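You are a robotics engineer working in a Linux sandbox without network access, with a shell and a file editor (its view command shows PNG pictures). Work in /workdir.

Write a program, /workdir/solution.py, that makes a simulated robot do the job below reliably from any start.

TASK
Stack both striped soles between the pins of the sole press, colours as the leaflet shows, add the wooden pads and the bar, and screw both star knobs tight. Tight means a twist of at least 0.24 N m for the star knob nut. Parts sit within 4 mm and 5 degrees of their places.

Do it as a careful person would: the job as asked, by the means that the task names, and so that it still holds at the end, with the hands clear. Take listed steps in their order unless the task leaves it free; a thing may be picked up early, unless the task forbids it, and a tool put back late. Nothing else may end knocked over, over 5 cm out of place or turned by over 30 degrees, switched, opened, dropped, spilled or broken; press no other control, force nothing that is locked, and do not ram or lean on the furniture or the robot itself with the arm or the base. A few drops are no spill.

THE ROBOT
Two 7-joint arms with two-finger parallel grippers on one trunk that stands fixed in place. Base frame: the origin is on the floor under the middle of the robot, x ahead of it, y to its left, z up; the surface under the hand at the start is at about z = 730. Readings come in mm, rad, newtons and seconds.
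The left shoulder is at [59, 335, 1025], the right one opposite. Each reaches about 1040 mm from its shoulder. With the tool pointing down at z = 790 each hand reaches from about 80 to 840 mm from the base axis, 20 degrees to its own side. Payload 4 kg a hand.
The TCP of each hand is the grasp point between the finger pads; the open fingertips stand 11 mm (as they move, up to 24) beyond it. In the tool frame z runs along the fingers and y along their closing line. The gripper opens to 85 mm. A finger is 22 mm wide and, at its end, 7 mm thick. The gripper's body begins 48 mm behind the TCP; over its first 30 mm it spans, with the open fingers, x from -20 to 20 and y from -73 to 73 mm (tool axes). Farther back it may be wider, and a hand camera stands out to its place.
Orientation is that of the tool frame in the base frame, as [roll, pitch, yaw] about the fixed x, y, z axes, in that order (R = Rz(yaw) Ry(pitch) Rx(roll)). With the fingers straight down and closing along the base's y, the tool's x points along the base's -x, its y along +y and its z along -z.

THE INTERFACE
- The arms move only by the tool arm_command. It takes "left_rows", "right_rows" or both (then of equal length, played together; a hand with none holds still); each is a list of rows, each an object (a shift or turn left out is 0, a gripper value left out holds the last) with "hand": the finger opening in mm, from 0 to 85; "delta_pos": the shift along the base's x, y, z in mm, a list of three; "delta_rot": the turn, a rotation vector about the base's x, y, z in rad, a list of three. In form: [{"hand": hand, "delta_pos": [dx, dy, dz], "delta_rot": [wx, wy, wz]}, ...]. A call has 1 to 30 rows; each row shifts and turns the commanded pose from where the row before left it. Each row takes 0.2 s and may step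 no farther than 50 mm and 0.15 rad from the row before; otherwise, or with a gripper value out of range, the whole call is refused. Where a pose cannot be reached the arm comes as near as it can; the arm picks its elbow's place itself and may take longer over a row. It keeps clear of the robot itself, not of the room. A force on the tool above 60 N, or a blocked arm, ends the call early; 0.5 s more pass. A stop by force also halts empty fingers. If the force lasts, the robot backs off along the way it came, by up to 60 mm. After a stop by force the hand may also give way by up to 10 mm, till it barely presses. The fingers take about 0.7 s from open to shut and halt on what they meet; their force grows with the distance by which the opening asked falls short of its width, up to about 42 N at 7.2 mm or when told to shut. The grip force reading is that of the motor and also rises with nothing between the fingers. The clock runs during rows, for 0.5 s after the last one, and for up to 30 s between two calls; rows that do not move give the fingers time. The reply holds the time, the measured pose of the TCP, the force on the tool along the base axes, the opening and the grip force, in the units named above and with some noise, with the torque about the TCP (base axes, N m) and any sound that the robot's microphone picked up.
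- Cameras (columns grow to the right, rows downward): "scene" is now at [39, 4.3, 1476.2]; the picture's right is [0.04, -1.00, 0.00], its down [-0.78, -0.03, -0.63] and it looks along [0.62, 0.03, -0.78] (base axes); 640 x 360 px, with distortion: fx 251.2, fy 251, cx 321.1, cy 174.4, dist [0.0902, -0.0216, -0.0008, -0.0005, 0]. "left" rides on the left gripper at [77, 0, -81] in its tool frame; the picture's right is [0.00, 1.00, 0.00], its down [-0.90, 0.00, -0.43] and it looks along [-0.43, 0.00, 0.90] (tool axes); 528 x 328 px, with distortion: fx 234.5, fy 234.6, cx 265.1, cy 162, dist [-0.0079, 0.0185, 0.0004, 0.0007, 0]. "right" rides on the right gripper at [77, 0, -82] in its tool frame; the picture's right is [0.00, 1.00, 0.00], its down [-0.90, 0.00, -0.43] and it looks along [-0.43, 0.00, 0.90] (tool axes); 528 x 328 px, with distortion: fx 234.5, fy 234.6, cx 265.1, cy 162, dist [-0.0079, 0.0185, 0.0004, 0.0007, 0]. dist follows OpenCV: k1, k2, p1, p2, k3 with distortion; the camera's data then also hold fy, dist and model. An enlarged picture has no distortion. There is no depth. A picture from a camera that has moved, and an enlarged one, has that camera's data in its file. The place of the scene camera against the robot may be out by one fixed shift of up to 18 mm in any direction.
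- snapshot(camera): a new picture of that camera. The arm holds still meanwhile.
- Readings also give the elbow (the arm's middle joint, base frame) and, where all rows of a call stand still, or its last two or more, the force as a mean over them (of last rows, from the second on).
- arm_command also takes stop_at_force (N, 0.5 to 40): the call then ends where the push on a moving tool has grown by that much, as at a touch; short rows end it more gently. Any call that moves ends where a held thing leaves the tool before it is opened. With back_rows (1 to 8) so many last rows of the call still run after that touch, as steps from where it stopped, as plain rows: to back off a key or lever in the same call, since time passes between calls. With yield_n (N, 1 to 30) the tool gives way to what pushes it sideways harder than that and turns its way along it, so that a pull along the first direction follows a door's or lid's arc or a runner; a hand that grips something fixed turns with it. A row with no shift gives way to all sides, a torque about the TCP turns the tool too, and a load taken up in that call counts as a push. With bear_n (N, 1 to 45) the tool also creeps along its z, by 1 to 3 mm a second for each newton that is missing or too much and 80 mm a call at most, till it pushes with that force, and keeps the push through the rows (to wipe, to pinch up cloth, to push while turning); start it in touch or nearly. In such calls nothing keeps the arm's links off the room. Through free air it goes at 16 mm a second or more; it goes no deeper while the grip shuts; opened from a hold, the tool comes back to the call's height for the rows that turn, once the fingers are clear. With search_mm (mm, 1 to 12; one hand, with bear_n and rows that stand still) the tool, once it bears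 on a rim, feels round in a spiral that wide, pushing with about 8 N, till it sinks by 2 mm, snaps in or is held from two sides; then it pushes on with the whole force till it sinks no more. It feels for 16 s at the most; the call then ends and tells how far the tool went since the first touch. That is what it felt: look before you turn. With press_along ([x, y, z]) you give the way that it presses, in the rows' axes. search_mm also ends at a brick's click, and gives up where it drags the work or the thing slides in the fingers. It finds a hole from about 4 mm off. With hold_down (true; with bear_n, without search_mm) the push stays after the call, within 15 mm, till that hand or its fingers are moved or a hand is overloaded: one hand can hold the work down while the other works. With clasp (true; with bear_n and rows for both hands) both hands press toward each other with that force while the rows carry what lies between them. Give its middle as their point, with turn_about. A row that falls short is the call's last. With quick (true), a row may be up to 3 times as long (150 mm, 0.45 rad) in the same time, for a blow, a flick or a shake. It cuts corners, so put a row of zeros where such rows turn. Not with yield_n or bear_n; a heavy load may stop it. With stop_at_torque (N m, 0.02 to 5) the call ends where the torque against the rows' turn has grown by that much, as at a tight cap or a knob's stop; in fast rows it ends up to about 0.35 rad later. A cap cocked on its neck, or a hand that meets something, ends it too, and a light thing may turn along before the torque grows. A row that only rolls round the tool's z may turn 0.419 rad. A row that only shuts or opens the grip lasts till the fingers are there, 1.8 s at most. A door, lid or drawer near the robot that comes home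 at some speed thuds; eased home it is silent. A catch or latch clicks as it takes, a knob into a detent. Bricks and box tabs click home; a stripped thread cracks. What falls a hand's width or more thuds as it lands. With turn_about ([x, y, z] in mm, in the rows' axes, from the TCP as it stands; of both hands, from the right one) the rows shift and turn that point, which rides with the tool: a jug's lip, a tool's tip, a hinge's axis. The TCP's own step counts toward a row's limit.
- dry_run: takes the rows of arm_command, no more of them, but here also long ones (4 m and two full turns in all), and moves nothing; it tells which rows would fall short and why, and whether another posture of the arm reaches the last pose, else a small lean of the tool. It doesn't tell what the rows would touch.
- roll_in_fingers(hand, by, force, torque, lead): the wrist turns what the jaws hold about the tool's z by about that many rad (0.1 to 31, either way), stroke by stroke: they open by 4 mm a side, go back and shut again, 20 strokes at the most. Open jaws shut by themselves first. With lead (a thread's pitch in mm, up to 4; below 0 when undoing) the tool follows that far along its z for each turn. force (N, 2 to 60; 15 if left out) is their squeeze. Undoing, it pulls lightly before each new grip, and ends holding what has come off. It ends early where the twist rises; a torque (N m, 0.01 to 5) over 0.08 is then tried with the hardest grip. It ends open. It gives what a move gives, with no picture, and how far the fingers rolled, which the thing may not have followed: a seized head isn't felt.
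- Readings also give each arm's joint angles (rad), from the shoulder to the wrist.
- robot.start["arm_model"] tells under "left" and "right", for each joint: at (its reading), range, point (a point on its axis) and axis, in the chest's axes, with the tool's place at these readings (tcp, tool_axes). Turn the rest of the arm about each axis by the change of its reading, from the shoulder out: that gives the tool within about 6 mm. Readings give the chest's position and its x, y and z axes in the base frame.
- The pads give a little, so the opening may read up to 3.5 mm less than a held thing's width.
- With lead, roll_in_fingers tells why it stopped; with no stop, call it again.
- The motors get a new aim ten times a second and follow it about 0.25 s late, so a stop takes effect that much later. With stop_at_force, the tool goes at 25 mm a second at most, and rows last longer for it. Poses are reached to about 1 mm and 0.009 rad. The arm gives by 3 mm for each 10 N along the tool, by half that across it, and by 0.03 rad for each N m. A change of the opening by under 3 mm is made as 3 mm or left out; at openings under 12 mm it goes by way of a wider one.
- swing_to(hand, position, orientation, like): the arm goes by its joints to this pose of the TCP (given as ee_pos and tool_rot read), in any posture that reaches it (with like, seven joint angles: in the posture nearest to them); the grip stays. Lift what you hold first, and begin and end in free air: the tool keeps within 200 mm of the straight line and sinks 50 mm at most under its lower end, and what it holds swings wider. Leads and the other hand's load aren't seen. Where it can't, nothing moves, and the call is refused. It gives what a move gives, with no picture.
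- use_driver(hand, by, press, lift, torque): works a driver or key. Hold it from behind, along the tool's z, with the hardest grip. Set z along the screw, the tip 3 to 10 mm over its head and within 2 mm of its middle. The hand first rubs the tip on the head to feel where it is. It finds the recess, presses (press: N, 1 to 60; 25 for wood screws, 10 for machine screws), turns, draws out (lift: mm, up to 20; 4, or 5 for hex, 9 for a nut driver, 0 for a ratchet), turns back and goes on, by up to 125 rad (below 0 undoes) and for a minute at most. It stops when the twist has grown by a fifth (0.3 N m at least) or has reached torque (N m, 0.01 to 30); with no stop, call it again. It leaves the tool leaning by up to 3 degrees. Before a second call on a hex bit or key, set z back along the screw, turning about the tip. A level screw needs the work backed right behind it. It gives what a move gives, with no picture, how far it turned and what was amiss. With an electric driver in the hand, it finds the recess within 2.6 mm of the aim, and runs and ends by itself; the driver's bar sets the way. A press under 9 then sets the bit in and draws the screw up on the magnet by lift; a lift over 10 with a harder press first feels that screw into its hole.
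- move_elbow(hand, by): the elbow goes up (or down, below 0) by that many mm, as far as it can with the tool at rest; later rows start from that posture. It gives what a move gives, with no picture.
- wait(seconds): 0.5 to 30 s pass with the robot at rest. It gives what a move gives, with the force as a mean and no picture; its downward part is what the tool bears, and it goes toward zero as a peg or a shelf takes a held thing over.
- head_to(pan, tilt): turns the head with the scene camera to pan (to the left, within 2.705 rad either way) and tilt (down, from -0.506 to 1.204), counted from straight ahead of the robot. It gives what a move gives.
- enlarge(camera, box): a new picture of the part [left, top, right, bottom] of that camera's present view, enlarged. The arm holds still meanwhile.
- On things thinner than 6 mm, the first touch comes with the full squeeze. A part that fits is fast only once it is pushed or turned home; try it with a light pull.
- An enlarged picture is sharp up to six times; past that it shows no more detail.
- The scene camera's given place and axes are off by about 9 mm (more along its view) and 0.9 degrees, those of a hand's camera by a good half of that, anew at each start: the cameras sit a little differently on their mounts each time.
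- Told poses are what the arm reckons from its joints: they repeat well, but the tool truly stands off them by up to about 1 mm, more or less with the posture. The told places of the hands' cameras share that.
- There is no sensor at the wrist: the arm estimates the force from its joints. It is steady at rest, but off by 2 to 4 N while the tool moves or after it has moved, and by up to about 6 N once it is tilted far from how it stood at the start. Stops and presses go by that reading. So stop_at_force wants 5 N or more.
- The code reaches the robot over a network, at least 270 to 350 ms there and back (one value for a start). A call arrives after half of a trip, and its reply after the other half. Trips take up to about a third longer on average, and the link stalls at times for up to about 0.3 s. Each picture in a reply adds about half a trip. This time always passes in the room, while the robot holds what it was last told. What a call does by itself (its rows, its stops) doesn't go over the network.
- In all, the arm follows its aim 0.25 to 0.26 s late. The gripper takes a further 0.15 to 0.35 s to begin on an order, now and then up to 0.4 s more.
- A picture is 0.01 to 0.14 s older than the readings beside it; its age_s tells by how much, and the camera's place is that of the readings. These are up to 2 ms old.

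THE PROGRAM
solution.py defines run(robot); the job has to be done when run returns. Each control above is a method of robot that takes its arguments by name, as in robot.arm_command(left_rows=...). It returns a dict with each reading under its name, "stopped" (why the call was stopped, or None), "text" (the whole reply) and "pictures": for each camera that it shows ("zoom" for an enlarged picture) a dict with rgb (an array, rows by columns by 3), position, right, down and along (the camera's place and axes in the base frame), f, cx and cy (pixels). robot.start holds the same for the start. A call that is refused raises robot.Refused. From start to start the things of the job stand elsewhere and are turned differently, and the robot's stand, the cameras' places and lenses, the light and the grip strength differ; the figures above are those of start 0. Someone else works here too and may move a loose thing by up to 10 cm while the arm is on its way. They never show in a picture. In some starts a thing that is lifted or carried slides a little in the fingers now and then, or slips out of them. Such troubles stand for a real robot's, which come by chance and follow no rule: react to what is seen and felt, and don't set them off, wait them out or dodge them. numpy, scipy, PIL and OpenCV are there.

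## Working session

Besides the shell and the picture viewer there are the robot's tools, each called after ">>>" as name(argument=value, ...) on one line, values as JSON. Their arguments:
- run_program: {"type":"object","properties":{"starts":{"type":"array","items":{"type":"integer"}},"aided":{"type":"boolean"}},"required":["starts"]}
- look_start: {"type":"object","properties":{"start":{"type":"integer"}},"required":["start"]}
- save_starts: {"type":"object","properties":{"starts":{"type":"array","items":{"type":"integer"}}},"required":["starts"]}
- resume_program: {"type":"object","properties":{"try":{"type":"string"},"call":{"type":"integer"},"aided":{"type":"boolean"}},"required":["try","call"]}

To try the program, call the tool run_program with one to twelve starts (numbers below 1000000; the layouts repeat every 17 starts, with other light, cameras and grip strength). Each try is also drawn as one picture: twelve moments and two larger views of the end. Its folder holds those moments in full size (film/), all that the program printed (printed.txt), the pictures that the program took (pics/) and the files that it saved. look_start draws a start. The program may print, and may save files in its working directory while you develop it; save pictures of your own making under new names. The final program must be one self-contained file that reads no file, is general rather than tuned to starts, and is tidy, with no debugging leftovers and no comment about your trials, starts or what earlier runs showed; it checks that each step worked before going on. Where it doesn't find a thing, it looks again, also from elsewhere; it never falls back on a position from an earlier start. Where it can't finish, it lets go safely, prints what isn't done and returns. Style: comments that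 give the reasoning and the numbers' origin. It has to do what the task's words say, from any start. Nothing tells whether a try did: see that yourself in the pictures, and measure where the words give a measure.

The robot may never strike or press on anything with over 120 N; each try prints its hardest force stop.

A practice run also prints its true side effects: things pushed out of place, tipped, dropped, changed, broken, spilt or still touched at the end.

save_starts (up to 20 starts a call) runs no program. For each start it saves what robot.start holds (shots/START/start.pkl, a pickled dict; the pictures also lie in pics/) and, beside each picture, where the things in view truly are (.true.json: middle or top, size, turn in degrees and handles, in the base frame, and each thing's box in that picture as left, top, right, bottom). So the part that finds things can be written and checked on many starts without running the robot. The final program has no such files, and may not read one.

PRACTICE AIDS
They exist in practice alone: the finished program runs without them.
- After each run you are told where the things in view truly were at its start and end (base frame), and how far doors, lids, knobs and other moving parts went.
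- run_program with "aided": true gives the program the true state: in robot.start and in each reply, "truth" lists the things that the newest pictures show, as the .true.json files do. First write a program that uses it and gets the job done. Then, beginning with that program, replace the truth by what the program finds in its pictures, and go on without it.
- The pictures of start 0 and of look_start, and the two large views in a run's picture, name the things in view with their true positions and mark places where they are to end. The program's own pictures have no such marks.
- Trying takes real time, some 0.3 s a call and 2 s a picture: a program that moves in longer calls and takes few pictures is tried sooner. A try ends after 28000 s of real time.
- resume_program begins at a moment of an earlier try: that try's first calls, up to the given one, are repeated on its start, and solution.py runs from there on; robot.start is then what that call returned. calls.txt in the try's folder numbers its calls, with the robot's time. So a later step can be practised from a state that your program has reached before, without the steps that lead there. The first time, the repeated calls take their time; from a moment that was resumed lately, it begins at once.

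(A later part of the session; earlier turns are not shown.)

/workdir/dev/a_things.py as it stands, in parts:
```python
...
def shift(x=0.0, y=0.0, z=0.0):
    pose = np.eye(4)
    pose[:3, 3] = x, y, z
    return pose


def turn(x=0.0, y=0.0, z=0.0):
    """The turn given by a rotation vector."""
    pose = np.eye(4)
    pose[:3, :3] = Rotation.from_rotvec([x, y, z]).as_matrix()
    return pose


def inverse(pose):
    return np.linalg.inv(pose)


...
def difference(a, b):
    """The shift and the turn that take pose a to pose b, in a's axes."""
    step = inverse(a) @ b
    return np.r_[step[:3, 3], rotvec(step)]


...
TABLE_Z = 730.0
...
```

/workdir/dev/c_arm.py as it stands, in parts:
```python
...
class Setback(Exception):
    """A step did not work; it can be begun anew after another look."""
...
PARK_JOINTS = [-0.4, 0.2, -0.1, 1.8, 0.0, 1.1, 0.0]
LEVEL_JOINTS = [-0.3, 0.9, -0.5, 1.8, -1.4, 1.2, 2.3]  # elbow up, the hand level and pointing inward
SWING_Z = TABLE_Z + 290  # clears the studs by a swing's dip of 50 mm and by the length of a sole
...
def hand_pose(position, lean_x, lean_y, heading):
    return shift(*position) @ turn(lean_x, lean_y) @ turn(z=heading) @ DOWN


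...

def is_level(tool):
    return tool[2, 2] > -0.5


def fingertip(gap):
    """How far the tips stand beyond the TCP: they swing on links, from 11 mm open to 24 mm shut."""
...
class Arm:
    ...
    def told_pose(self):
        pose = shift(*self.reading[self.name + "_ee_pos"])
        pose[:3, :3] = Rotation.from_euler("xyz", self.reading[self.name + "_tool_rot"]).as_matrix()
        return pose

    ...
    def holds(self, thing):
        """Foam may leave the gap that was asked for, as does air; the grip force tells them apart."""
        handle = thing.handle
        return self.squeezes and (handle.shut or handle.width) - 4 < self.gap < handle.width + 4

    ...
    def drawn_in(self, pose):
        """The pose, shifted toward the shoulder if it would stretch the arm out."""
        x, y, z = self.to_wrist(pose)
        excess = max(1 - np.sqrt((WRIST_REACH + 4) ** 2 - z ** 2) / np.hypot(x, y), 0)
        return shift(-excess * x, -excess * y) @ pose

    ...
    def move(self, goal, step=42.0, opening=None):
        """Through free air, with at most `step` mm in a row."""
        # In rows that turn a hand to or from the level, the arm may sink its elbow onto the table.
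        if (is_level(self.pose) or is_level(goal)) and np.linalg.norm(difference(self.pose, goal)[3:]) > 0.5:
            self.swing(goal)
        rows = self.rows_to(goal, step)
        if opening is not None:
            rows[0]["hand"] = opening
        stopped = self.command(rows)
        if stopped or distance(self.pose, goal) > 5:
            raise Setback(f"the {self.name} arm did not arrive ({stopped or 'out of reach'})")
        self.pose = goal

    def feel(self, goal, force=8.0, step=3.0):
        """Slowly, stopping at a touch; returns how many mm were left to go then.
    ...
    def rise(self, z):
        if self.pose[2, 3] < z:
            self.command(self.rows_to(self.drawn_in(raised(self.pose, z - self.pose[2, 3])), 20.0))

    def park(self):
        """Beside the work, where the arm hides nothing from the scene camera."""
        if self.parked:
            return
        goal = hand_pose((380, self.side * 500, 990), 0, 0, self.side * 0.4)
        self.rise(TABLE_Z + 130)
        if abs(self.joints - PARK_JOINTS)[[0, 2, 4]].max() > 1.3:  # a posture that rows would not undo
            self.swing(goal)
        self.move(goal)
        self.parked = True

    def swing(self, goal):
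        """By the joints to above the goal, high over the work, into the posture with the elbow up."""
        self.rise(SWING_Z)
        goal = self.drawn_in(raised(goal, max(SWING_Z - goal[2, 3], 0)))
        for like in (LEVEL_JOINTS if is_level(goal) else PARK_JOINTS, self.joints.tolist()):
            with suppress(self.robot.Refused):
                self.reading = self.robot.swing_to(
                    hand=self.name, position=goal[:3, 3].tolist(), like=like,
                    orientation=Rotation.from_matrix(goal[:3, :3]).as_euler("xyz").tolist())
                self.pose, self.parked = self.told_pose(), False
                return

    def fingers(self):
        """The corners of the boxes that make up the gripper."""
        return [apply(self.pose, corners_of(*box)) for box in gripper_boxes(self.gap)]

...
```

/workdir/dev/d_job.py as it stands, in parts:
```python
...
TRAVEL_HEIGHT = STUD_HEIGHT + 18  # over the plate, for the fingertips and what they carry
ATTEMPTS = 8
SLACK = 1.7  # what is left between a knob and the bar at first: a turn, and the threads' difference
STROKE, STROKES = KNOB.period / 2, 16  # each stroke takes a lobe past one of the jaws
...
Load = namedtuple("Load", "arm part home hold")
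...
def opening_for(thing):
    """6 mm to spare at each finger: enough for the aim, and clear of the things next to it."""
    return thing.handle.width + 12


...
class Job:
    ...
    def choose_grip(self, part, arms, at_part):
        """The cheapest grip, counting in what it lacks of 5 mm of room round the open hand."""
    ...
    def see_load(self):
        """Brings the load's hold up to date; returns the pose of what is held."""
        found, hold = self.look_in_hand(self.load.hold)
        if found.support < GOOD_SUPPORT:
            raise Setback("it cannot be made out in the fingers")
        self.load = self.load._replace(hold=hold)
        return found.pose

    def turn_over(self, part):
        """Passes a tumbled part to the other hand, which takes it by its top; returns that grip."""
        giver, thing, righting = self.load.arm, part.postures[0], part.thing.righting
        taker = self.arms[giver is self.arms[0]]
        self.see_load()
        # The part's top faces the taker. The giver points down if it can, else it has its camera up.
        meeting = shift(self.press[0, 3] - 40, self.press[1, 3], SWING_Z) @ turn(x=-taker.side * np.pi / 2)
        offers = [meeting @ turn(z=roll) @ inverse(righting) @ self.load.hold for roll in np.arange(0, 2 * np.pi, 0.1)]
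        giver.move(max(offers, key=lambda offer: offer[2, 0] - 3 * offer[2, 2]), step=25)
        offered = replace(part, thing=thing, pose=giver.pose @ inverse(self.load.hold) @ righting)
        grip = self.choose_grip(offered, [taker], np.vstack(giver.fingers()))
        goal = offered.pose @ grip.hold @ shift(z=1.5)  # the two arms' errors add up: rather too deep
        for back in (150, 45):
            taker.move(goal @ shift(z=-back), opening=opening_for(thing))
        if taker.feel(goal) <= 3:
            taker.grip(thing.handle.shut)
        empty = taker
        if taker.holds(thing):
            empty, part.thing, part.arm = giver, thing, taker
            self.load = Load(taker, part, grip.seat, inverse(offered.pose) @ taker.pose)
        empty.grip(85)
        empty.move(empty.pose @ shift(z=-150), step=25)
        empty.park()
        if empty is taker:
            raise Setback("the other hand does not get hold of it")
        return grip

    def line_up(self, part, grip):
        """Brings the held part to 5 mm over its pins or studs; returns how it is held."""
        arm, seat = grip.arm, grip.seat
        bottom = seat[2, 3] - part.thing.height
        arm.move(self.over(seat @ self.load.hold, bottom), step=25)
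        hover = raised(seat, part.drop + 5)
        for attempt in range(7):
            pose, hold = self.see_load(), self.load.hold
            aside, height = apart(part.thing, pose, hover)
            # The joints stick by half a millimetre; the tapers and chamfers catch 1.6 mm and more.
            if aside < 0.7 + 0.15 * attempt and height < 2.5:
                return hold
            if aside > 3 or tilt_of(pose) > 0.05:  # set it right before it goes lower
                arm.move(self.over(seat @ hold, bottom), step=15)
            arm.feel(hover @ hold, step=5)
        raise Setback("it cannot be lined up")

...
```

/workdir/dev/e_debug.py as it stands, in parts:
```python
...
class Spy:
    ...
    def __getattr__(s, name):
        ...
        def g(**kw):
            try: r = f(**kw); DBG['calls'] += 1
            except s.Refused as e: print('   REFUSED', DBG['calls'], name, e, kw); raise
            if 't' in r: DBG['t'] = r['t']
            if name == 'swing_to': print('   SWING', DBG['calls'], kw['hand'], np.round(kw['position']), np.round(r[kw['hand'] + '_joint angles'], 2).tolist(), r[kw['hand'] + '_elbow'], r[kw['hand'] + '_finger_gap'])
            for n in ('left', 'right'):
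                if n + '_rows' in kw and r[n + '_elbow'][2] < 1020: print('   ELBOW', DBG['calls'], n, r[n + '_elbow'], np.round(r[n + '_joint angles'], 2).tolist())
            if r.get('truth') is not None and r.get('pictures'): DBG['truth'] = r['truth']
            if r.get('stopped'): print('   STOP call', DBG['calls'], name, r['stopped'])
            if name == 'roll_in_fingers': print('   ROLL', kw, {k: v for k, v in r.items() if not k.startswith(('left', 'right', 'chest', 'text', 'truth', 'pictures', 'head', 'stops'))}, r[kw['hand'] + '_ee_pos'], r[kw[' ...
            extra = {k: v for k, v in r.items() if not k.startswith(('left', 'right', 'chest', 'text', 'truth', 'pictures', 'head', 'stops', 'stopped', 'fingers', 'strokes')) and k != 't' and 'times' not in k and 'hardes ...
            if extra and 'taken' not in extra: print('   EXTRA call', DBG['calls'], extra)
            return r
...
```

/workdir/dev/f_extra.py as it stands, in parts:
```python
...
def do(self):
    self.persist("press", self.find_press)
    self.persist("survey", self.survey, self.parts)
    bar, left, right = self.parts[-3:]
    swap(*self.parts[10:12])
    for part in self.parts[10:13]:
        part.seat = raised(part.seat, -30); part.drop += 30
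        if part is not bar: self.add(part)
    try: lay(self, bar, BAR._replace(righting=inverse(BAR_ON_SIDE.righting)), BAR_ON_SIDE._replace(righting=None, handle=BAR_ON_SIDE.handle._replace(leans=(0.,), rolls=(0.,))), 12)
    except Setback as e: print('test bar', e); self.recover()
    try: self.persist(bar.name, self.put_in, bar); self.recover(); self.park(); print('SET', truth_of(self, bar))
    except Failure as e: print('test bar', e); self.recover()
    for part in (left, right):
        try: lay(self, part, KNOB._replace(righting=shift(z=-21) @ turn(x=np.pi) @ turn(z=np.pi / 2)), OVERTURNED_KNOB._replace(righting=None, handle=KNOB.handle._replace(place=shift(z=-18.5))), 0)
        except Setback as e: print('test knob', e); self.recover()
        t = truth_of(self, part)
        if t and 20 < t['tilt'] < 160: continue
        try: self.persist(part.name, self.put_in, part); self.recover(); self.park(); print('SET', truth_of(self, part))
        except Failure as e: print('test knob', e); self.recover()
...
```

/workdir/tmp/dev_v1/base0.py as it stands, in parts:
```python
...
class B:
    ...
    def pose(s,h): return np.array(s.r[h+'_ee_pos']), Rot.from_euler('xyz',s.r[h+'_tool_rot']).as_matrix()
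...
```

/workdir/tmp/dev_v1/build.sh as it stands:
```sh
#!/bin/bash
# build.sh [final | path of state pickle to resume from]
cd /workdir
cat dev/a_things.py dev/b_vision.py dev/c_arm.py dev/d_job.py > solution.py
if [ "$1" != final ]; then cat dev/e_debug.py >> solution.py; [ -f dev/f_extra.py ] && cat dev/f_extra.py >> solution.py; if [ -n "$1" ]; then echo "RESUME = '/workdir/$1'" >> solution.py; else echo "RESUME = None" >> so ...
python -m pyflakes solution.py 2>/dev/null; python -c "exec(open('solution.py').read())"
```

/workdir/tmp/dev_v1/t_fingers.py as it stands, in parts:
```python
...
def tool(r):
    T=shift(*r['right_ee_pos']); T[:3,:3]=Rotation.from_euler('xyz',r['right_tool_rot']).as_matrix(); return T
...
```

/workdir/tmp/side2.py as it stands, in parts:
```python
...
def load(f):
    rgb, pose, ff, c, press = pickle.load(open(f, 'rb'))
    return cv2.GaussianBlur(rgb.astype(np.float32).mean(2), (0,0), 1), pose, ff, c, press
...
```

```bash
cd /workdir && python - <<'E'
def edit(p,*pairs):
    s=open(p).read()
    for a,b in pairs:
        assert s.count(a)==1,(a,s.count(a)); s=s.replace(a,b)
    open(p,'w').write(s)
s=open('dev/c_arm.py').read()
a=s.index("    def park(self):"); b=s.index("    def fingers(self):")
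edit('dev/c_arm.py',
(s[a:b],'''    def park(self):
        """Beside the work, where the arm hides nothing from the scene camera."""
        if self.parked:
            return
        goal = hand_pose((380, self.side * 500, SWING_Z), 0, 0, self.side * 0.4)
        self.rise(TABLE_Z + 130)
        # Rows do not undo an odd posture; and from a level hand, they may sink the elbow onto the table.
        if abs(self.joints - PARK_JOINTS)[[0, 2, 4]].max() > 1.3 or self.pose[2, 2] > -0.5:
            self.swing(goal, PARK_JOINTS)
        self.move(goal)
        self.parked = True

    def swing(self, goal, like):
        """By the joints, if there is such a way; the rows that follow take the hand there otherwise."""
        self.rise(SWING_Z)
        with suppress(self.robot.Refused):
            self.reading = self.robot.swing_to(
                hand=self.name, position=goal[:3, 3].tolist(), like=like,
                orientation=Rotation.from_matrix(goal[:3, :3]).as_euler("xyz").tolist())
            self.pose, self.parked = self.told_pose(), False

'''),
('''        # In rows that turn a hand to or from the level, the arm may sink its elbow onto the table.
        if (is_level(self.pose) or is_level(goal)) and np.linalg.norm(difference(self.pose, goal)[3:]) > 0.5:
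            self.swing(goal)
''',''),
('''def is_level(tool):
    return tool[2, 2] > -0.5


''',''),
("LEVEL_JOINTS = [-0.3, 0.9, -0.5, 1.8, -1.4, 1.2, 2.3]","LEVEL_JOINTS = [-0.4, 1.0, -0.6, 1.7, -1.2, 1.2, 1.7]"))
s=open('dev/d_job.py').read()
a=s.index("    def turn_over(self, part):"); b=s.index("    def line_up(self")
edit('dev/d_job.py',(s[a:b],'''    def turn_over(self, part):
        """Passes a tumbled part to the other hand, which takes it by its top; returns that grip."""
        giver, thing, righting = self.load.arm, part.postures[0], part.thing.righting
        empty = taker = self.arms[giver is self.arms[0]]
        self.see_load()
        giver.park()
        # The part's top faces the taker. The giver points down if it can, else it has its camera up.
        to_tool = inverse(righting) @ self.load.hold
        offer = max((MEETING @ turn(x=-taker.side * np.pi / 2) @ turn(z=roll) @ to_tool
                     for roll in np.arange(0, 2 * np.pi, 0.1)), key=lambda tool: tool[2, 0] - 3 * tool[2, 2])
        try:
            giver.swing(offer, LEVEL_JOINTS)
            giver.move(offer, step=25)
            offered = replace(part, thing=thing, pose=offer @ inverse(to_tool))
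            grip = self.choose_grip(offered, [taker], np.vstack(giver.fingers()))
            goal = offered.pose @ grip.hold @ shift(z=1.5)  # the two arms' errors add up: rather too deep
            taker.swing(goal @ shift(z=-150), LEVEL_JOINTS)
            for back in (150, 45):
                taker.move(goal @ shift(z=-back), opening=opening_for(thing))
            if taker.feel(goal) <= 3:
                taker.grip(thing.handle.shut)
            if not taker.holds(thing):
                raise Setback("the other hand does not get hold of it")
            empty, part.thing, part.arm = giver, thing, taker
            self.load = Load(taker, part, grip.seat, inverse(offered.pose) @ taker.pose)
            return grip
        finally:
            empty.grip(85)
            empty.move(empty.drawn_in(empty.pose @ shift(z=-150)), step=25)
            empty.park()
            self.load.arm.park()

'''),
("ATTEMPTS = 8\n","MEETING = shift(500, 0, SWING_Z)  # for a handover: both hands reach it, level or upright\nATTEMPTS = 8\n"))
edit('dev/f_extra.py',("_replace(leans=(0.,), rolls=(0.,))","_replace(leans=(0.,), rolls=(0.,), offsets=(0.,))"))
edit('dev/e_debug.py',("name, e, kw); raise","name, kw['hand'], np.round(kw['position']), np.round(kw['orientation'], 2).tolist()); raise"))
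E
dev/build.sh; sed -n '/def put_back/,/def recover/p' dev/d_job.py
```

```text
    def put_back(self):
        """Lays what a hand holds where it came from, and notes where the part is to be sought."""
        arm, part, home, hold = self.load
        back = raised(home, 1) @ hold
        if arm.holds(part.thing) and distance(arm.pose, back) > 3:
            stuck = arm.feel(self.over(arm.pose, arm.pose[2, 3] - fingertip(arm.gap)), force=25, step=5)
            if not stuck:
                with suppress(Setback):
                    arm.move(arm.drawn_in(self.over(back, home[2, 3] - part.thing.height)), step=25)
                    arm.feel(back, step=4)
        part.pose, part.lost = arm.pose @ inverse(hold), distance(arm.pose, back) > 15
        self.let_go(arm, part.thing)

    def recover(self):
```

>>> run_program(starts=[7,13,2,9], aided=true)

```text
start 7: the program ran to its end; ended at 756 s after 300 calls; force stops 0; side effects: none; picture: runs/039_start7/film.png
truly, at the start (base frame, mm): black sole layer middle [633.0, 175.0, 745.0], turned 88.0 degrees; orange sole layer middle [456.0, 269.0, 745.0], turned 88.0 degrees; white sole layer middle [629.0, 87.0, 745.0], turned 88.0 degrees; blue sole layer middle [450.0, 93.0, 745.0], turned 88.0 degrees; yellow sole layer middle [636.0, 263.0, 745.0], turned 88.0 degrees; pressure pad middle [453.0, 181.0, 749.0], turned 88.0 degrees; black sole layer middle [441.0, -429.0, 745.0], turned -90.0 degrees; orange sole layer middle [620.0, -518.0, 745.0], turned -90.0 degrees; white sole layer middle [441.0, -341.0, 745.0], turned -90.0 degrees; blue sole layer middle [621.0, -430.0, 745.0], turned -90.0 degrees; yellow sole layer middle [440.0, -517.0, 745.0], turned -90.0 degrees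; pressure pad middle [621.0, -342.0, 749.0], turned -90.0 degrees; press bar middle [683.0, -113.0, 737.0], turned -92.0 degrees; star knob nut middle [368.0, -224.0, 740.0], turned -84.0 degrees; star knob nut middle [436.0, -134.0, 740.0], turned 39.0 degrees; slatted rest middle [531.0, -430.0, 736.0], turned -90.0 degrees
truly, at the end (base frame, mm): black sole layer middle [633.0, 175.0, 745.0], turned 88.0 degrees; orange sole layer middle [456.0, 269.0, 745.0], turned 88.0 degrees; white sole layer middle [629.0, 87.0, 745.0], turned 88.0 degrees; blue sole layer middle [450.0, 93.0, 745.0], turned 88.0 degrees; yellow sole layer middle [636.0, 263.0, 745.0], turned 88.0 degrees; pressure pad middle [549.0, -167.0, 749.0], turned -90.0 degrees; black sole layer middle [441.0, -429.0, 745.0], turned -90.0 degrees; orange sole layer middle [620.0, -518.0, 745.0], turned -90.0 degrees; white sole layer middle [441.0, -341.0, 745.0], turned -90.0 degrees; blue sole layer middle [621.0, -430.0, 745.0], turned -90.0 degrees; yellow sole layer middle [440.0, -517.0, 745.0], turned -90.0 degrees; pressure pad middle [550.0, -72.0, 749.0], turned 90.0 degrees; press bar middle [550.0, -120.0, 763.0], turned 90.0 degrees; star knob nut middle [550.0, -4.0, 818.0], turned -73.0 degrees; star knob nut middle [550.0, -236.0, 817.0], turned -143.0 degrees; slatted rest middle [531.0, -430.0, 736.0], turned -90.0 degrees
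73.0, 0), ('star', [550.0, -236.0, 817.0], -143.0, 0)]
.                                                                                                                                                                                                                                                                                                                                                                                                               
.                                                                                                                                                                                                                                                                                                                                                                                                               
.                                                                                                                                                                                                                                                                                                                                                                                                               
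.                                                                                                                                                                                                                                                                                                                                                                                                               
.                                                                                                                                                                                                                                                                                                                                                                                                               
.                                                                                                                                                                                                                                                                                                                                                                                                               
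END calls 299 t 755.1 cpu 35.368116827

start 13: the program ran to its end; ended at 764 s after 314 calls; force stops 0; side effects: none; picture: runs/039_start13/film.png
truly, at the start (base frame, mm): black sole layer middle [697.0, 213.0, 745.0], turned 91.0 degrees; orange sole layer middle [515.0, 297.0, 745.0], turned 91.0 degrees; white sole layer middle [700.0, 125.0, 745.0], turned 91.0 degrees; blue sole layer middle [520.0, 121.0, 745.0], turned 91.0 degrees; yellow sole layer middle [695.0, 301.0, 745.0], turned 91.0 degrees; pressure pad middle [517.0, 209.0, 749.0], turned 91.0 degrees; black sole layer middle [496.0, -466.0, 745.0], turned -82.0 degrees; orange sole layer middle [686.0, -530.0, 745.0], turned -82.0 degrees; white sole layer middle [484.0, -379.0, 745.0], turned -82.0 degrees; blue sole layer middle [674.0, -442.0, 745.0], turned -82.0 degrees; yellow sole layer middle [507.0, -553.0, 745.0], turned -82.0 degrees; pressure pad middle [662.0, -355.0, 749.0], turned -82.0 degrees; press bar middle [721.0, -102.0, 737.0], turned -95.0 degrees; star knob nut middle [411.0, -146.0, 740.0], turned -94.0 degrees; star knob nut middle [434.0, -276.0, 740.0], turned 88.0 degrees; slatted rest middle [608.0, 211.0, 736.0], turned -89.0 degrees
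truly, at the end (base frame, mm): black sole layer middle [697.0, 213.0, 745.0], turned 91.0 degrees; orange sole layer middle [515.0, 297.0, 745.0], turned 91.0 degrees; white sole layer middle [700.0, 125.0, 745.0], turned 91.0 degrees; blue sole layer middle [520.0, 121.0, 745.0], turned 91.0 degrees; yellow sole layer middle [695.0, 301.0, 745.0], turned 91.0 degrees; pressure pad middle [550.0, -167.0, 749.0], turned -90.0 degrees; black sole layer middle [496.0, -466.0, 745.0], turned -82.0 degrees; orange sole layer middle [686.0, -529.0, 745.0], turned -82.0 degrees; white sole layer middle [484.0, -379.0, 745.0], turned -82.0 degrees; blue sole layer middle [674.0, -442.0, 745.0], turned -82.0 degrees; yellow sole layer middle [507.0, -553.0, 745.0], turned -82.0 degrees; pressure pad middle [550.0, -73.0, 749.0], turned 90.0 degrees; press bar middle [550.0, -120.0, 763.0], turned 90.0 degrees; star knob nut middle [550.0, -4.0, 818.0], turned 144.0 degrees; star knob nut middle [550.0, -236.0, 817.0], turned -143.0 degrees; header card middle [545.0, -708.0, 805.0], turned 0.0 degrees
44.0, 0), ('star', [550.0, -236.0, 817.0], -143.0, 0)]
.                                                                                                                                                                                                                                                                                                                                                                                                               
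.                                                                                                                                                                                                                                                                                                                                                                                                               
.                                                                                                                                                                                                                                                                                                                                                                                                               
.                                                                                                                                                                                                                                                                                                                                                                                                               
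.                                                                                                                                                                                                                                                                                                                                                                                                               
.                                                                                                                                                                                                                                                                                                                                                                                                               
END calls 308 t 763.0 cpu 35.731111871

start 2: the program ran to its end; ended at 780 s after 316 calls; force stops 1, the hardest at 60 N; side effects: none; picture: runs/039_start2/film.png
truly, at the start (base frame, mm): black sole layer middle [671.0, 278.0, 745.0], turned 89.0 degrees; orange sole layer middle [493.0, 370.0, 745.0], turned 89.0 degrees; white sole layer middle [669.0, 190.0, 745.0], turned 89.0 degrees; blue sole layer middle [489.0, 194.0, 745.0], turned 89.0 degrees; yellow sole layer middle [673.0, 366.0, 745.0], turned 89.0 degrees; pressure pad middle [491.0, 282.0, 749.0], turned 89.0 degrees; black sole layer middle [502.0, -336.0, 745.0], turned -95.0 degrees; orange sole layer middle [673.0, -440.0, 745.0], turned -95.0 degrees; white sole layer middle [510.0, -248.0, 745.0], turned -95.0 degrees; blue sole layer middle [681.0, -352.0, 745.0], turned -95.0 degrees; yellow sole layer middle [494.0, -423.0, 745.0], turned -95.0 degrees; pressure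 pad middle [689.0, -264.0, 749.0], turned -95.0 degrees; press bar middle [740.0, -6.0, 737.0], turned -99.0 degrees; star knob nut middle [487.0, -148.0, 740.0], turned 59.0 degrees; star knob nut middle [473.0, -13.0, 740.0], turned -129.0 degrees; slatted rest middle [581.0, 280.0, 736.0], turned -91.0 degrees
truly, at the end (base frame, mm): black sole layer middle [671.0, 278.0, 745.0], turned 89.0 degrees; orange sole layer middle [493.0, 370.0, 745.0], turned 89.0 degrees; white sole layer middle [669.0, 190.0, 745.0], turned 89.0 degrees; blue sole layer middle [489.0, 194.0, 745.0], turned 89.0 degrees; yellow sole layer middle [673.0, 366.0, 745.0], turned 89.0 degrees; pressure pad middle [600.0, -69.0, 749.0], turned -90.0 degrees; black sole layer middle [502.0, -336.0, 745.0], turned -95.0 degrees; orange sole layer middle [673.0, -440.0, 745.0], turned -95.0 degrees; white sole layer middle [510.0, -248.0, 745.0], turned -95.0 degrees; blue sole layer middle [681.0, -352.0, 745.0], turned -95.0 degrees; yellow sole layer middle [494.0, -423.0, 745.0], turned -95.0 degrees; pressure pad middle [599.0, 28.0, 749.0], turned 90.0 degrees; press bar middle [600.0, -20.0, 763.0], turned 90.0 degrees; star knob nut middle [600.0, -136.0, 817.0], turned -144.0 degrees; star knob nut middle [600.0, 96.0, 818.0], turned -143.0 degrees; header card middle [595.0, -608.0, 805.0], turned 0.0 degrees
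-144.0, 0), ('star', [600.0, 96.0, 818.0], -143.0, 0)]
.                                                                                                                                                                                                                                                                                                                                                                                                               
.                                                                                                                                                                                                                                                                                                                                                                                                               
.                                                                                                                                                                                                                                                                                                                                                                                                               
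.                                                                                                                                                                                                                                                                                                                                                                                                               
.                                                                                                                                                                                                                                                                                                                                                                                                               
.                                                                                                                                                                                                                                                                                                                                                                                                               
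END calls 312 t 779.2 cpu 40.725829003

start 9: the program ran to its end; ended at 914 s after 354 calls; force stops 0; side effects: sole knob0 on the floor; sole knob1 on the floor; picture: runs/039_start9/film.png
truly, at the start (base frame, mm): black sole layer middle [696.0, 195.0, 745.0], turned 85.0 degrees; orange sole layer middle [525.0, 299.0, 745.0], turned 85.0 degrees; white sole layer middle [688.0, 107.0, 745.0], turned 85.0 degrees; blue sole layer middle [509.0, 124.0, 745.0], turned 85.0 degrees; yellow sole layer middle [704.0, 282.0, 745.0], turned 85.0 degrees; pressure pad middle [517.0, 211.0, 749.0], turned 85.0 degrees; black sole layer middle [519.0, -439.0, 745.0], turned -79.0 degrees; orange sole layer middle [712.0, -492.0, 745.0], turned -79.0 degrees; white sole layer middle [502.0, -352.0, 745.0], turned -79.0 degrees; blue sole layer middle [695.0, -405.0, 745.0], turned -79.0 degrees; yellow sole layer middle [535.0, -525.0, 745.0], turned -79.0 degrees; pressure pad middle [679.0, -319.0, 749.0], turned -79.0 degrees; press bar middle [718.0, -98.0, 737.0], turned -94.0 degrees; star knob nut middle [470.0, -152.0, 740.0], turned 98.0 degrees; star knob nut middle [455.0, -39.0, 740.0], turned 55.0 degrees; slatted rest middle [607.0, 203.0, 736.0], turned -95.0 degrees
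truly, at the end (base frame, mm): black sole layer middle [696.0, 195.0, 745.0], turned 85.0 degrees; orange sole layer middle [525.0, 299.0, 745.0], turned 85.0 degrees; white sole layer middle [688.0, 107.0, 745.0], turned 85.0 degrees; blue sole layer middle [509.0, 124.0, 745.0], turned 85.0 degrees; yellow sole layer middle [704.0, 282.0, 745.0], turned 85.0 degrees; pressure pad middle [599.0, -168.0, 749.0], turned -90.0 degrees; black sole layer middle [519.0, -439.0, 745.0], turned -79.0 degrees; orange sole layer middle [712.0, -492.0, 745.0], turned -79.0 degrees; white sole layer middle [502.0, -352.0, 745.0], turned -79.0 degrees; blue sole layer middle [695.0, -405.0, 745.0], turned -79.0 degrees; yellow sole layer middle [535.0, -525.0, 745.0], turned -79.0 degrees; pressure pad middle [600.0, -72.0, 749.0], turned 90.0 degrees; press bar middle [602.0, -121.0, 807.0], turned 89.0 degrees; star knob nut middle [-282.0, -87.0, 18.0], turned -114.0 degrees; star knob nut middle [253.0, 38.0, 17.0], turned 59.0 degrees; header card middle [595.0, -708.0, 805.0], turned 0.0 degrees
 -114.0, 90), ('star', [253.0, 38.0, 17.0], 59.0, 90)]
.                                                                                                                                                                                                                                                                                                                                                                                                               
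.                                                                                                                                                                                                                                                                                                                                                                                                               
.                                                                                                                                                                                                                                                                                                                                                                                                               
.                                                                                                                                                                                                                                                                                                                                                                                                               
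.                                                                                                                                                                                                                                                                                                                                                                                                               
.                                                                                                                                                                                                                                                                                                                                                                                                               
END calls 353 t 913.5 cpu 81.387338154
```

```bash
cd /workdir && ls runs | tail -20 && cat dev/f_extra.py && for k in 2 9; do echo "=== $k"; grep -E "^The |^test|^LAID|^SET|OVERLOOK|ELBOW|REFUSED|EXTRA|STOP|FAILED|Error" runs/039_start$k/printed.txt | cut -c1-230; done
```

```text
035_start10
035_start3
035_start7
035_start9
036_start16
036_start2
036_start7
036_start9
037_start13
037_start2
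037_start7
037_start9
038_start13
038_start2
038_start7
038_start9
039_start13
039_start2
039_start7
039_start9

def truth_of(job, part):
    job.robot.snapshot(camera='scene')
    ts = [t for t in DBG['truth'] if part.thing.name in t['name']]
    others = [p.pose for p in job.parts if p.thing.name == part.thing.name and p is not part]
    ts = [t for t in ts if all(np.linalg.norm(np.array(t['centre'][:2]) - o[:2, 3]) > 6 for o in others)]
    return ts[0] if ts else None
def lay(self, part, giving, taking, drop):
    """hack: hand the part over so that it is laid down tumbled"""
    keep = part.postures, part.seat, part.side
    if giving.name == 'bar':
        part.postures = (BAR._replace(handle=BAR.handle._replace(offsets=(-36, 36))),); part.thing = part.postures[0]
    try:
        for k in range(3):
            try:
                if part.lost: self.find(part)
                grip = self.approach(part); home = part.pose; self.pick(part, grip); break
            except Setback as e: print('test pick', e); self.recover()
        part.thing = giving; part.postures = (taking,); part.seat = shift(-60, 0, 60); part.side = 0
        self.turn_over(part)
    except Setback: self.recover(); part.thing = keep[0][0]; part.lost = True; raise
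    finally: part.postures, part.seat, part.side = keep
    arm = self.load.arm
    home = shift(self.press[0, 3] - 135, np.clip(home[1, 3], self.press[1, 3] - 30, self.press[1, 3] + 30), home[2, 3]) if giving.name == 'knob' else self.press @ shift(128, 0, 14)
    opts = [home @ turn(z=a) for a in (np.arange(0, 6.28, 0.2) if giving.name == 'knob' else (0, np.pi))]
    home = min(opts, key=lambda o: abs(arm.wrist_turn(o @ self.load.hold)) + 3 * (giving.name == 'knob') * abs((o @ self.load.hold)[0, 1]))
    self.load = self.load._replace(home=home)
    arm.move(arm.drawn_in(raised(self.load.home, 130) @ self.load.hold))
    self.put_back(); self.recover(); self.park(); part.thing = part.postures[0]; part.lost = True
    print('LAID', truth_of(self, part))
def swap(left, right):
    left.pose, right.pose = right.pose, left.pose
    left.thing, right.thing = left.postures[1], right.postures[1]
def do(self):
    self.persist("press", self.find_press)
    self.persist("survey", self.survey, self.parts)
    bar, left, right = self.parts[-3:]
    swap(*self.parts[10:12])
    for part in self.parts[10:13]:
        part.seat = raised(part.seat, -30); part.drop += 30
        if part is not bar: self.add(part)
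    try: lay(self, bar, BAR._replace(righting=inverse(BAR_ON_SIDE.righting)), BAR_ON_SIDE._replace(righting=None, handle=BAR_ON_SIDE.handle._replace(leans=(0.,), rolls=(0.,), offsets=(0.,))), 12)
    except Setback as e: print('test bar', e); self.recover()
    try: self.persist(bar.name, self.put_in, bar); self.recover(); self.park(); print('SET', truth_of(self, bar))
    except Failure as e: print('test bar', e); self.recover()
    for part in (left, right):
        try: lay(self, part, KNOB._replace(righting=shift(z=-21) @ turn(x=np.pi) @ turn(z=np.pi / 2)), OVERTURNED_KNOB._replace(righting=None, handle=KNOB.handle._replace(place=shift(z=-18.5))), 0)
        except Setback as e: print('test knob', e); self.recover()
        t = truth_of(self, part)
        if t and 20 < t['tilt'] < 160: continue
        try: self.persist(part.name, self.put_in, part); self.recover(); self.park(); print('SET', truth_of(self, part))
        except Failure as e: print('test knob', e); self.recover()
Job.do = do
=== 2
   REFUSED 96 swing_to right [ 380. -500. 1020.] [3.14, 0.0, -0.4]
   REFUSED 118 swing_to right [ 535.  -13. 1019.] [-3.12, -0.36, -3.14]
   STOP call 128 arm_command stopped in row 18 (left hand): the force on the tool passed its limit at 60 N (the readings are from after the stop) (hand on the other arm); the commanded pose is now the measured one
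test bar the right arm did not arrive (out of reach)
OVERLOOK bar [538.8  -2.2 934.7] nothing
The bar: the right arm did not arrive (out of reach).
OVERLOOK [134] bar [0.99, 0.81] [538.8  -2.2 934.7] sup 0.99 n8 [535.2 -24.2 763.1] [-7.1, -4.65, 73.58] err [-0.8 -0.5  1.1] true yaw 164.0 tilt 8 cpu 1.3
SET {'name': 'press bar', 'centre': [600.0, -20.0, 763.0], 'size': [262.0, 26.0, 14.0], 'yaw': 90.0, 'tilt': 0, 'foot_top_z': [756.0, 770.0]}
   REFUSED 173 swing_to left [ 500.   31. 1019.] [2.46, -1.55, -0.89]
LAID {'name': 'star knob nut', 'centre': [463.0, -50.0, 740.0], 'size': [35.0, 35.0, 21.0], 'yaw': 57.0, 'tilt': 180, 'foot_top_z': [730.0, 751.0]}
OVERLOOK [198] left knob^ [0.82, 0.98] [464.5 -49.9 752.1] sup 0.98 n8 [462.4 -50.3 752.2] [0.14, -0.14, -14.93] err [-0.6 -0.3  1.7] true yaw 57.0 tilt 180 cpu 0.2
   STOP call 228 arm_command stopped in row 7 (left hand): the force on the tool changed by as much as was asked; the commanded pose now lies on the row's line, as far along as the tool got
   EXTRA call 229 {'the left tool went since the first touch': [-0.1, -0.1, -0.4]}
SET {'name': 'star knob nut', 'centre': [600.0, 96.0, 818.0], 'size': [35.0, 35.0, 21.0], 'yaw': -143.0, 'tilt': 0, 'foot_top_z': [808.0, 829.0]}
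LAID None
OVERLOOK [273] right knob^ [0.82, 1.0] [464.5 -49.9 752.8] sup 1.00 n8 [462.6 -50.7 749.8] [0.44, -0.08, 15.01]  cpu 0.2
   REFUSED 284 swing_to left [ 500.   25. 1019.] [1.09, -1.54, 0.48]
SET {'name': 'star knob nut', 'centre': [600.0, -136.0, 817.0], 'size': [35.0, 35.0, 21.0], 'yaw': -144.0, 'tilt': 0, 'foot_top_z': [807.0, 828.0]}
=== 9
   REFUSED 121 swing_to left [ 460.   13. 1058.] [3.14, -0.28, 0.01]
LAID {'name': 'press bar', 'centre': [728.0, -120.0, 743.0], 'size': [262.0, 26.0, 14.0], 'yaw': 91.0, 'tilt': 90, 'foot_top_z': [730.0, 756.0]}
OVERLOOK [143] bar^ [0.6, 0.96] [ 727.9 -120.3  757.2] sup 0.96 n8 [ 727.8 -122.2  753.6] [1.63, 2.28, 0.32] err [-0.7 -1.8 -2.3] true yaw 91.0 tilt 90 cpu 1.3
   STOP call 162 arm_command stopped in row 18 (left hand): the force on the tool changed by as much as was asked; the commanded pose now lies on the row's line, as far along as the tool got
The bar: the right arm did not arrive (out of reach).
The bar: the right arm did not arrive (out of reach).
   EXTRA call 196 {'heard': 'thud'}
   EXTRA call 197 {'heard': 'thud, thud'}
OVERLOOK bar [552.3 -66.5 934.2] nothing
The bar: the left arm did not arrive (out of reach).
OVERLOOK [201] bar^ [0.78, 0.94] [552.3 -66.5 934.2] sup 0.94 n8 [535.  -90.8 760.4] [-7.04, 6.73, 51.79] err [-17.7   0.2 -21.4] true yaw 141.0 tilt 90 cpu 1.4
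The bar: it cannot be made out in the fingers.
   STOP call 217 arm_command stopped in row 21 (left hand): the force on the tool changed by as much as was asked; the commanded pose now lies on the row's line, as far along as the tool got
The bar: it has moved.
The bar: it cannot be made out in the fingers.
The bar: the left arm did not arrive (out of reach).
   STOP call 278 arm_command stopped in row 10 (right hand): the force on the tool changed by as much as was asked; the commanded pose now lies on the row's line, as far along as the tool got
OVERLOOK [284] bar^ [0.6, 0.88] [ 601.9 -119.6  827.3] sup 0.88 n8 [ 607.4 -132.   766.7] [13.92, 1.81, -2.41] err [  5.1  -7.8 -52.9] true yaw 89.0 tilt 10 cpu 1.3
  [290 t744] look bar^ FAILED sup 0.59 n13 [ 606.1 -101.3  769.3] [-2.16, 1.07, -0.15] err [  3.8  19.2 -50.7] true yaw 89.0 tilt 10  | seat [ 5.3 18.7 -1.7]
The bar: it is not where it was.
test bar the bar failed 8 times
   STOP call 302 swing_to stopped (left hand): the held thing left the tool; the commanded pose is now the measured one
   EXTRA call 302 {'heard': 'thud, thud, thud'}
   EXTRA call 303 {'heard': 'thud, thud, thud'}
test knob the other hand does not get hold of it
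  [321 t836] look right knob FAILED sup 0.40 n13 [520.    0.3 751.5] [-2.59, -1.23, 0.6] err [267.2 -38.1 724. ] true yaw 59.0 tilt 90  | seat [-80.8 236.3 -70.5]
test pick it is not where it was
OVERLOOK [323] right knob^ [0.6, 0.64] [456.7 -39.1 748.8] sup 0.64 n120 [421.1  67.5 833.2] [13.79, 31.44, -41.78] err [164.1  33.6 807.4] true yaw 59.0 tilt 90 cpu 2.0
OVERLOOK [329] right knob^ [0.55, 0.65] [ 490.  -120.2  742. ] sup 0.65 n120 [383.1  -3.9 738.3] [-1.18, -56.13, 1.96] err [138.8 -41.9 715.5] true yaw 59.0 tilt 90 cpu 2.1
OVERLOOK [331] right knob [0.6, 0.59] [ 690.  -120.3  742.2] sup 0.60 n120 [ 636.6 -116.7  789.9] [-16.79, 12.24, 5.28] err [ 381.5 -157.8  763.1] true yaw 59.0 tilt 90 cpu 2.0
OVERLOOK [334] right knob [0.58, 0.57] [490.1  79.8 742. ] sup 0.58 n120 [515.1   2.1 714.5] [45.49, 2.56, -12.89] err [262.5 -28.4 690.1] true yaw 59.0 tilt 90 cpu 1.9
OVERLOOK [336] right knob^ [0.54, 0.58] [690.1  79.7 742.3] sup 0.58 n120 [591.9   2.9 780.4] [27.55, 20.09, -32.29] err [337.  -29.6 754.7] true yaw 59.0 tilt 90 cpu 1.9
OVERLOOK [339] right knob^ [0.52, 0.57] [ 489.8 -320.2  742. ] sup 0.57 n120 [ 380.8 -223.7  734.4] [2.55, -54.69, -6.18] err [ 136.3 -261.8  711.3] true yaw 59.0 tilt 90 cpu 2.0
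OVERLOOK [341] right knob [0.63, 0.6] [ 689.8 -320.3  742.2] sup 0.63 n120 [ 578.  -434.6  729.3] [10.38, -49.27, -2.55] err [ 333.  -471.1  705.6] true yaw 59.0 tilt 90 cpu 2.0
OVERLOOK [344] right knob^ [0.52, 0.59] [490.2 279.8 742.1] sup 0.59 n110 [398.1 227.4 809.1] [7.76, 17.96, 30.53] err [141.6 189.9 782.2] true yaw 59.0 tilt 90 cpu 1.8
OVERLOOK [346] right knob^ [0.5, 0.56] [690.2 279.7 742.3] sup 0.56 n120 [696.1 250.  773. ] [12.1, 6.24, -8.78] err [442.2 214.2 745.8] true yaw 59.0 tilt 90 cpu 1.9
OVERLOOK [349] right knob [0.59, 0.47] [ 489.7 -520.2  741.9] sup 0.59 n120 [ 546.2 -447.2  698.3] [-69.8, -10.16, 14.02] err [ 296.  -494.7  677.8] true yaw 59.0 tilt 90 cpu 2.0
OVERLOOK [351] right knob^ [0.55, 0.64] [ 689.7 -520.3  742.1] sup 0.64 n120 [ 702.4 -469.5  785.4] [9.26, -3.34, -21.46] err [ 450.3 -505.9  758. ] true yaw 59.0 tilt 90 cpu 2.0
```

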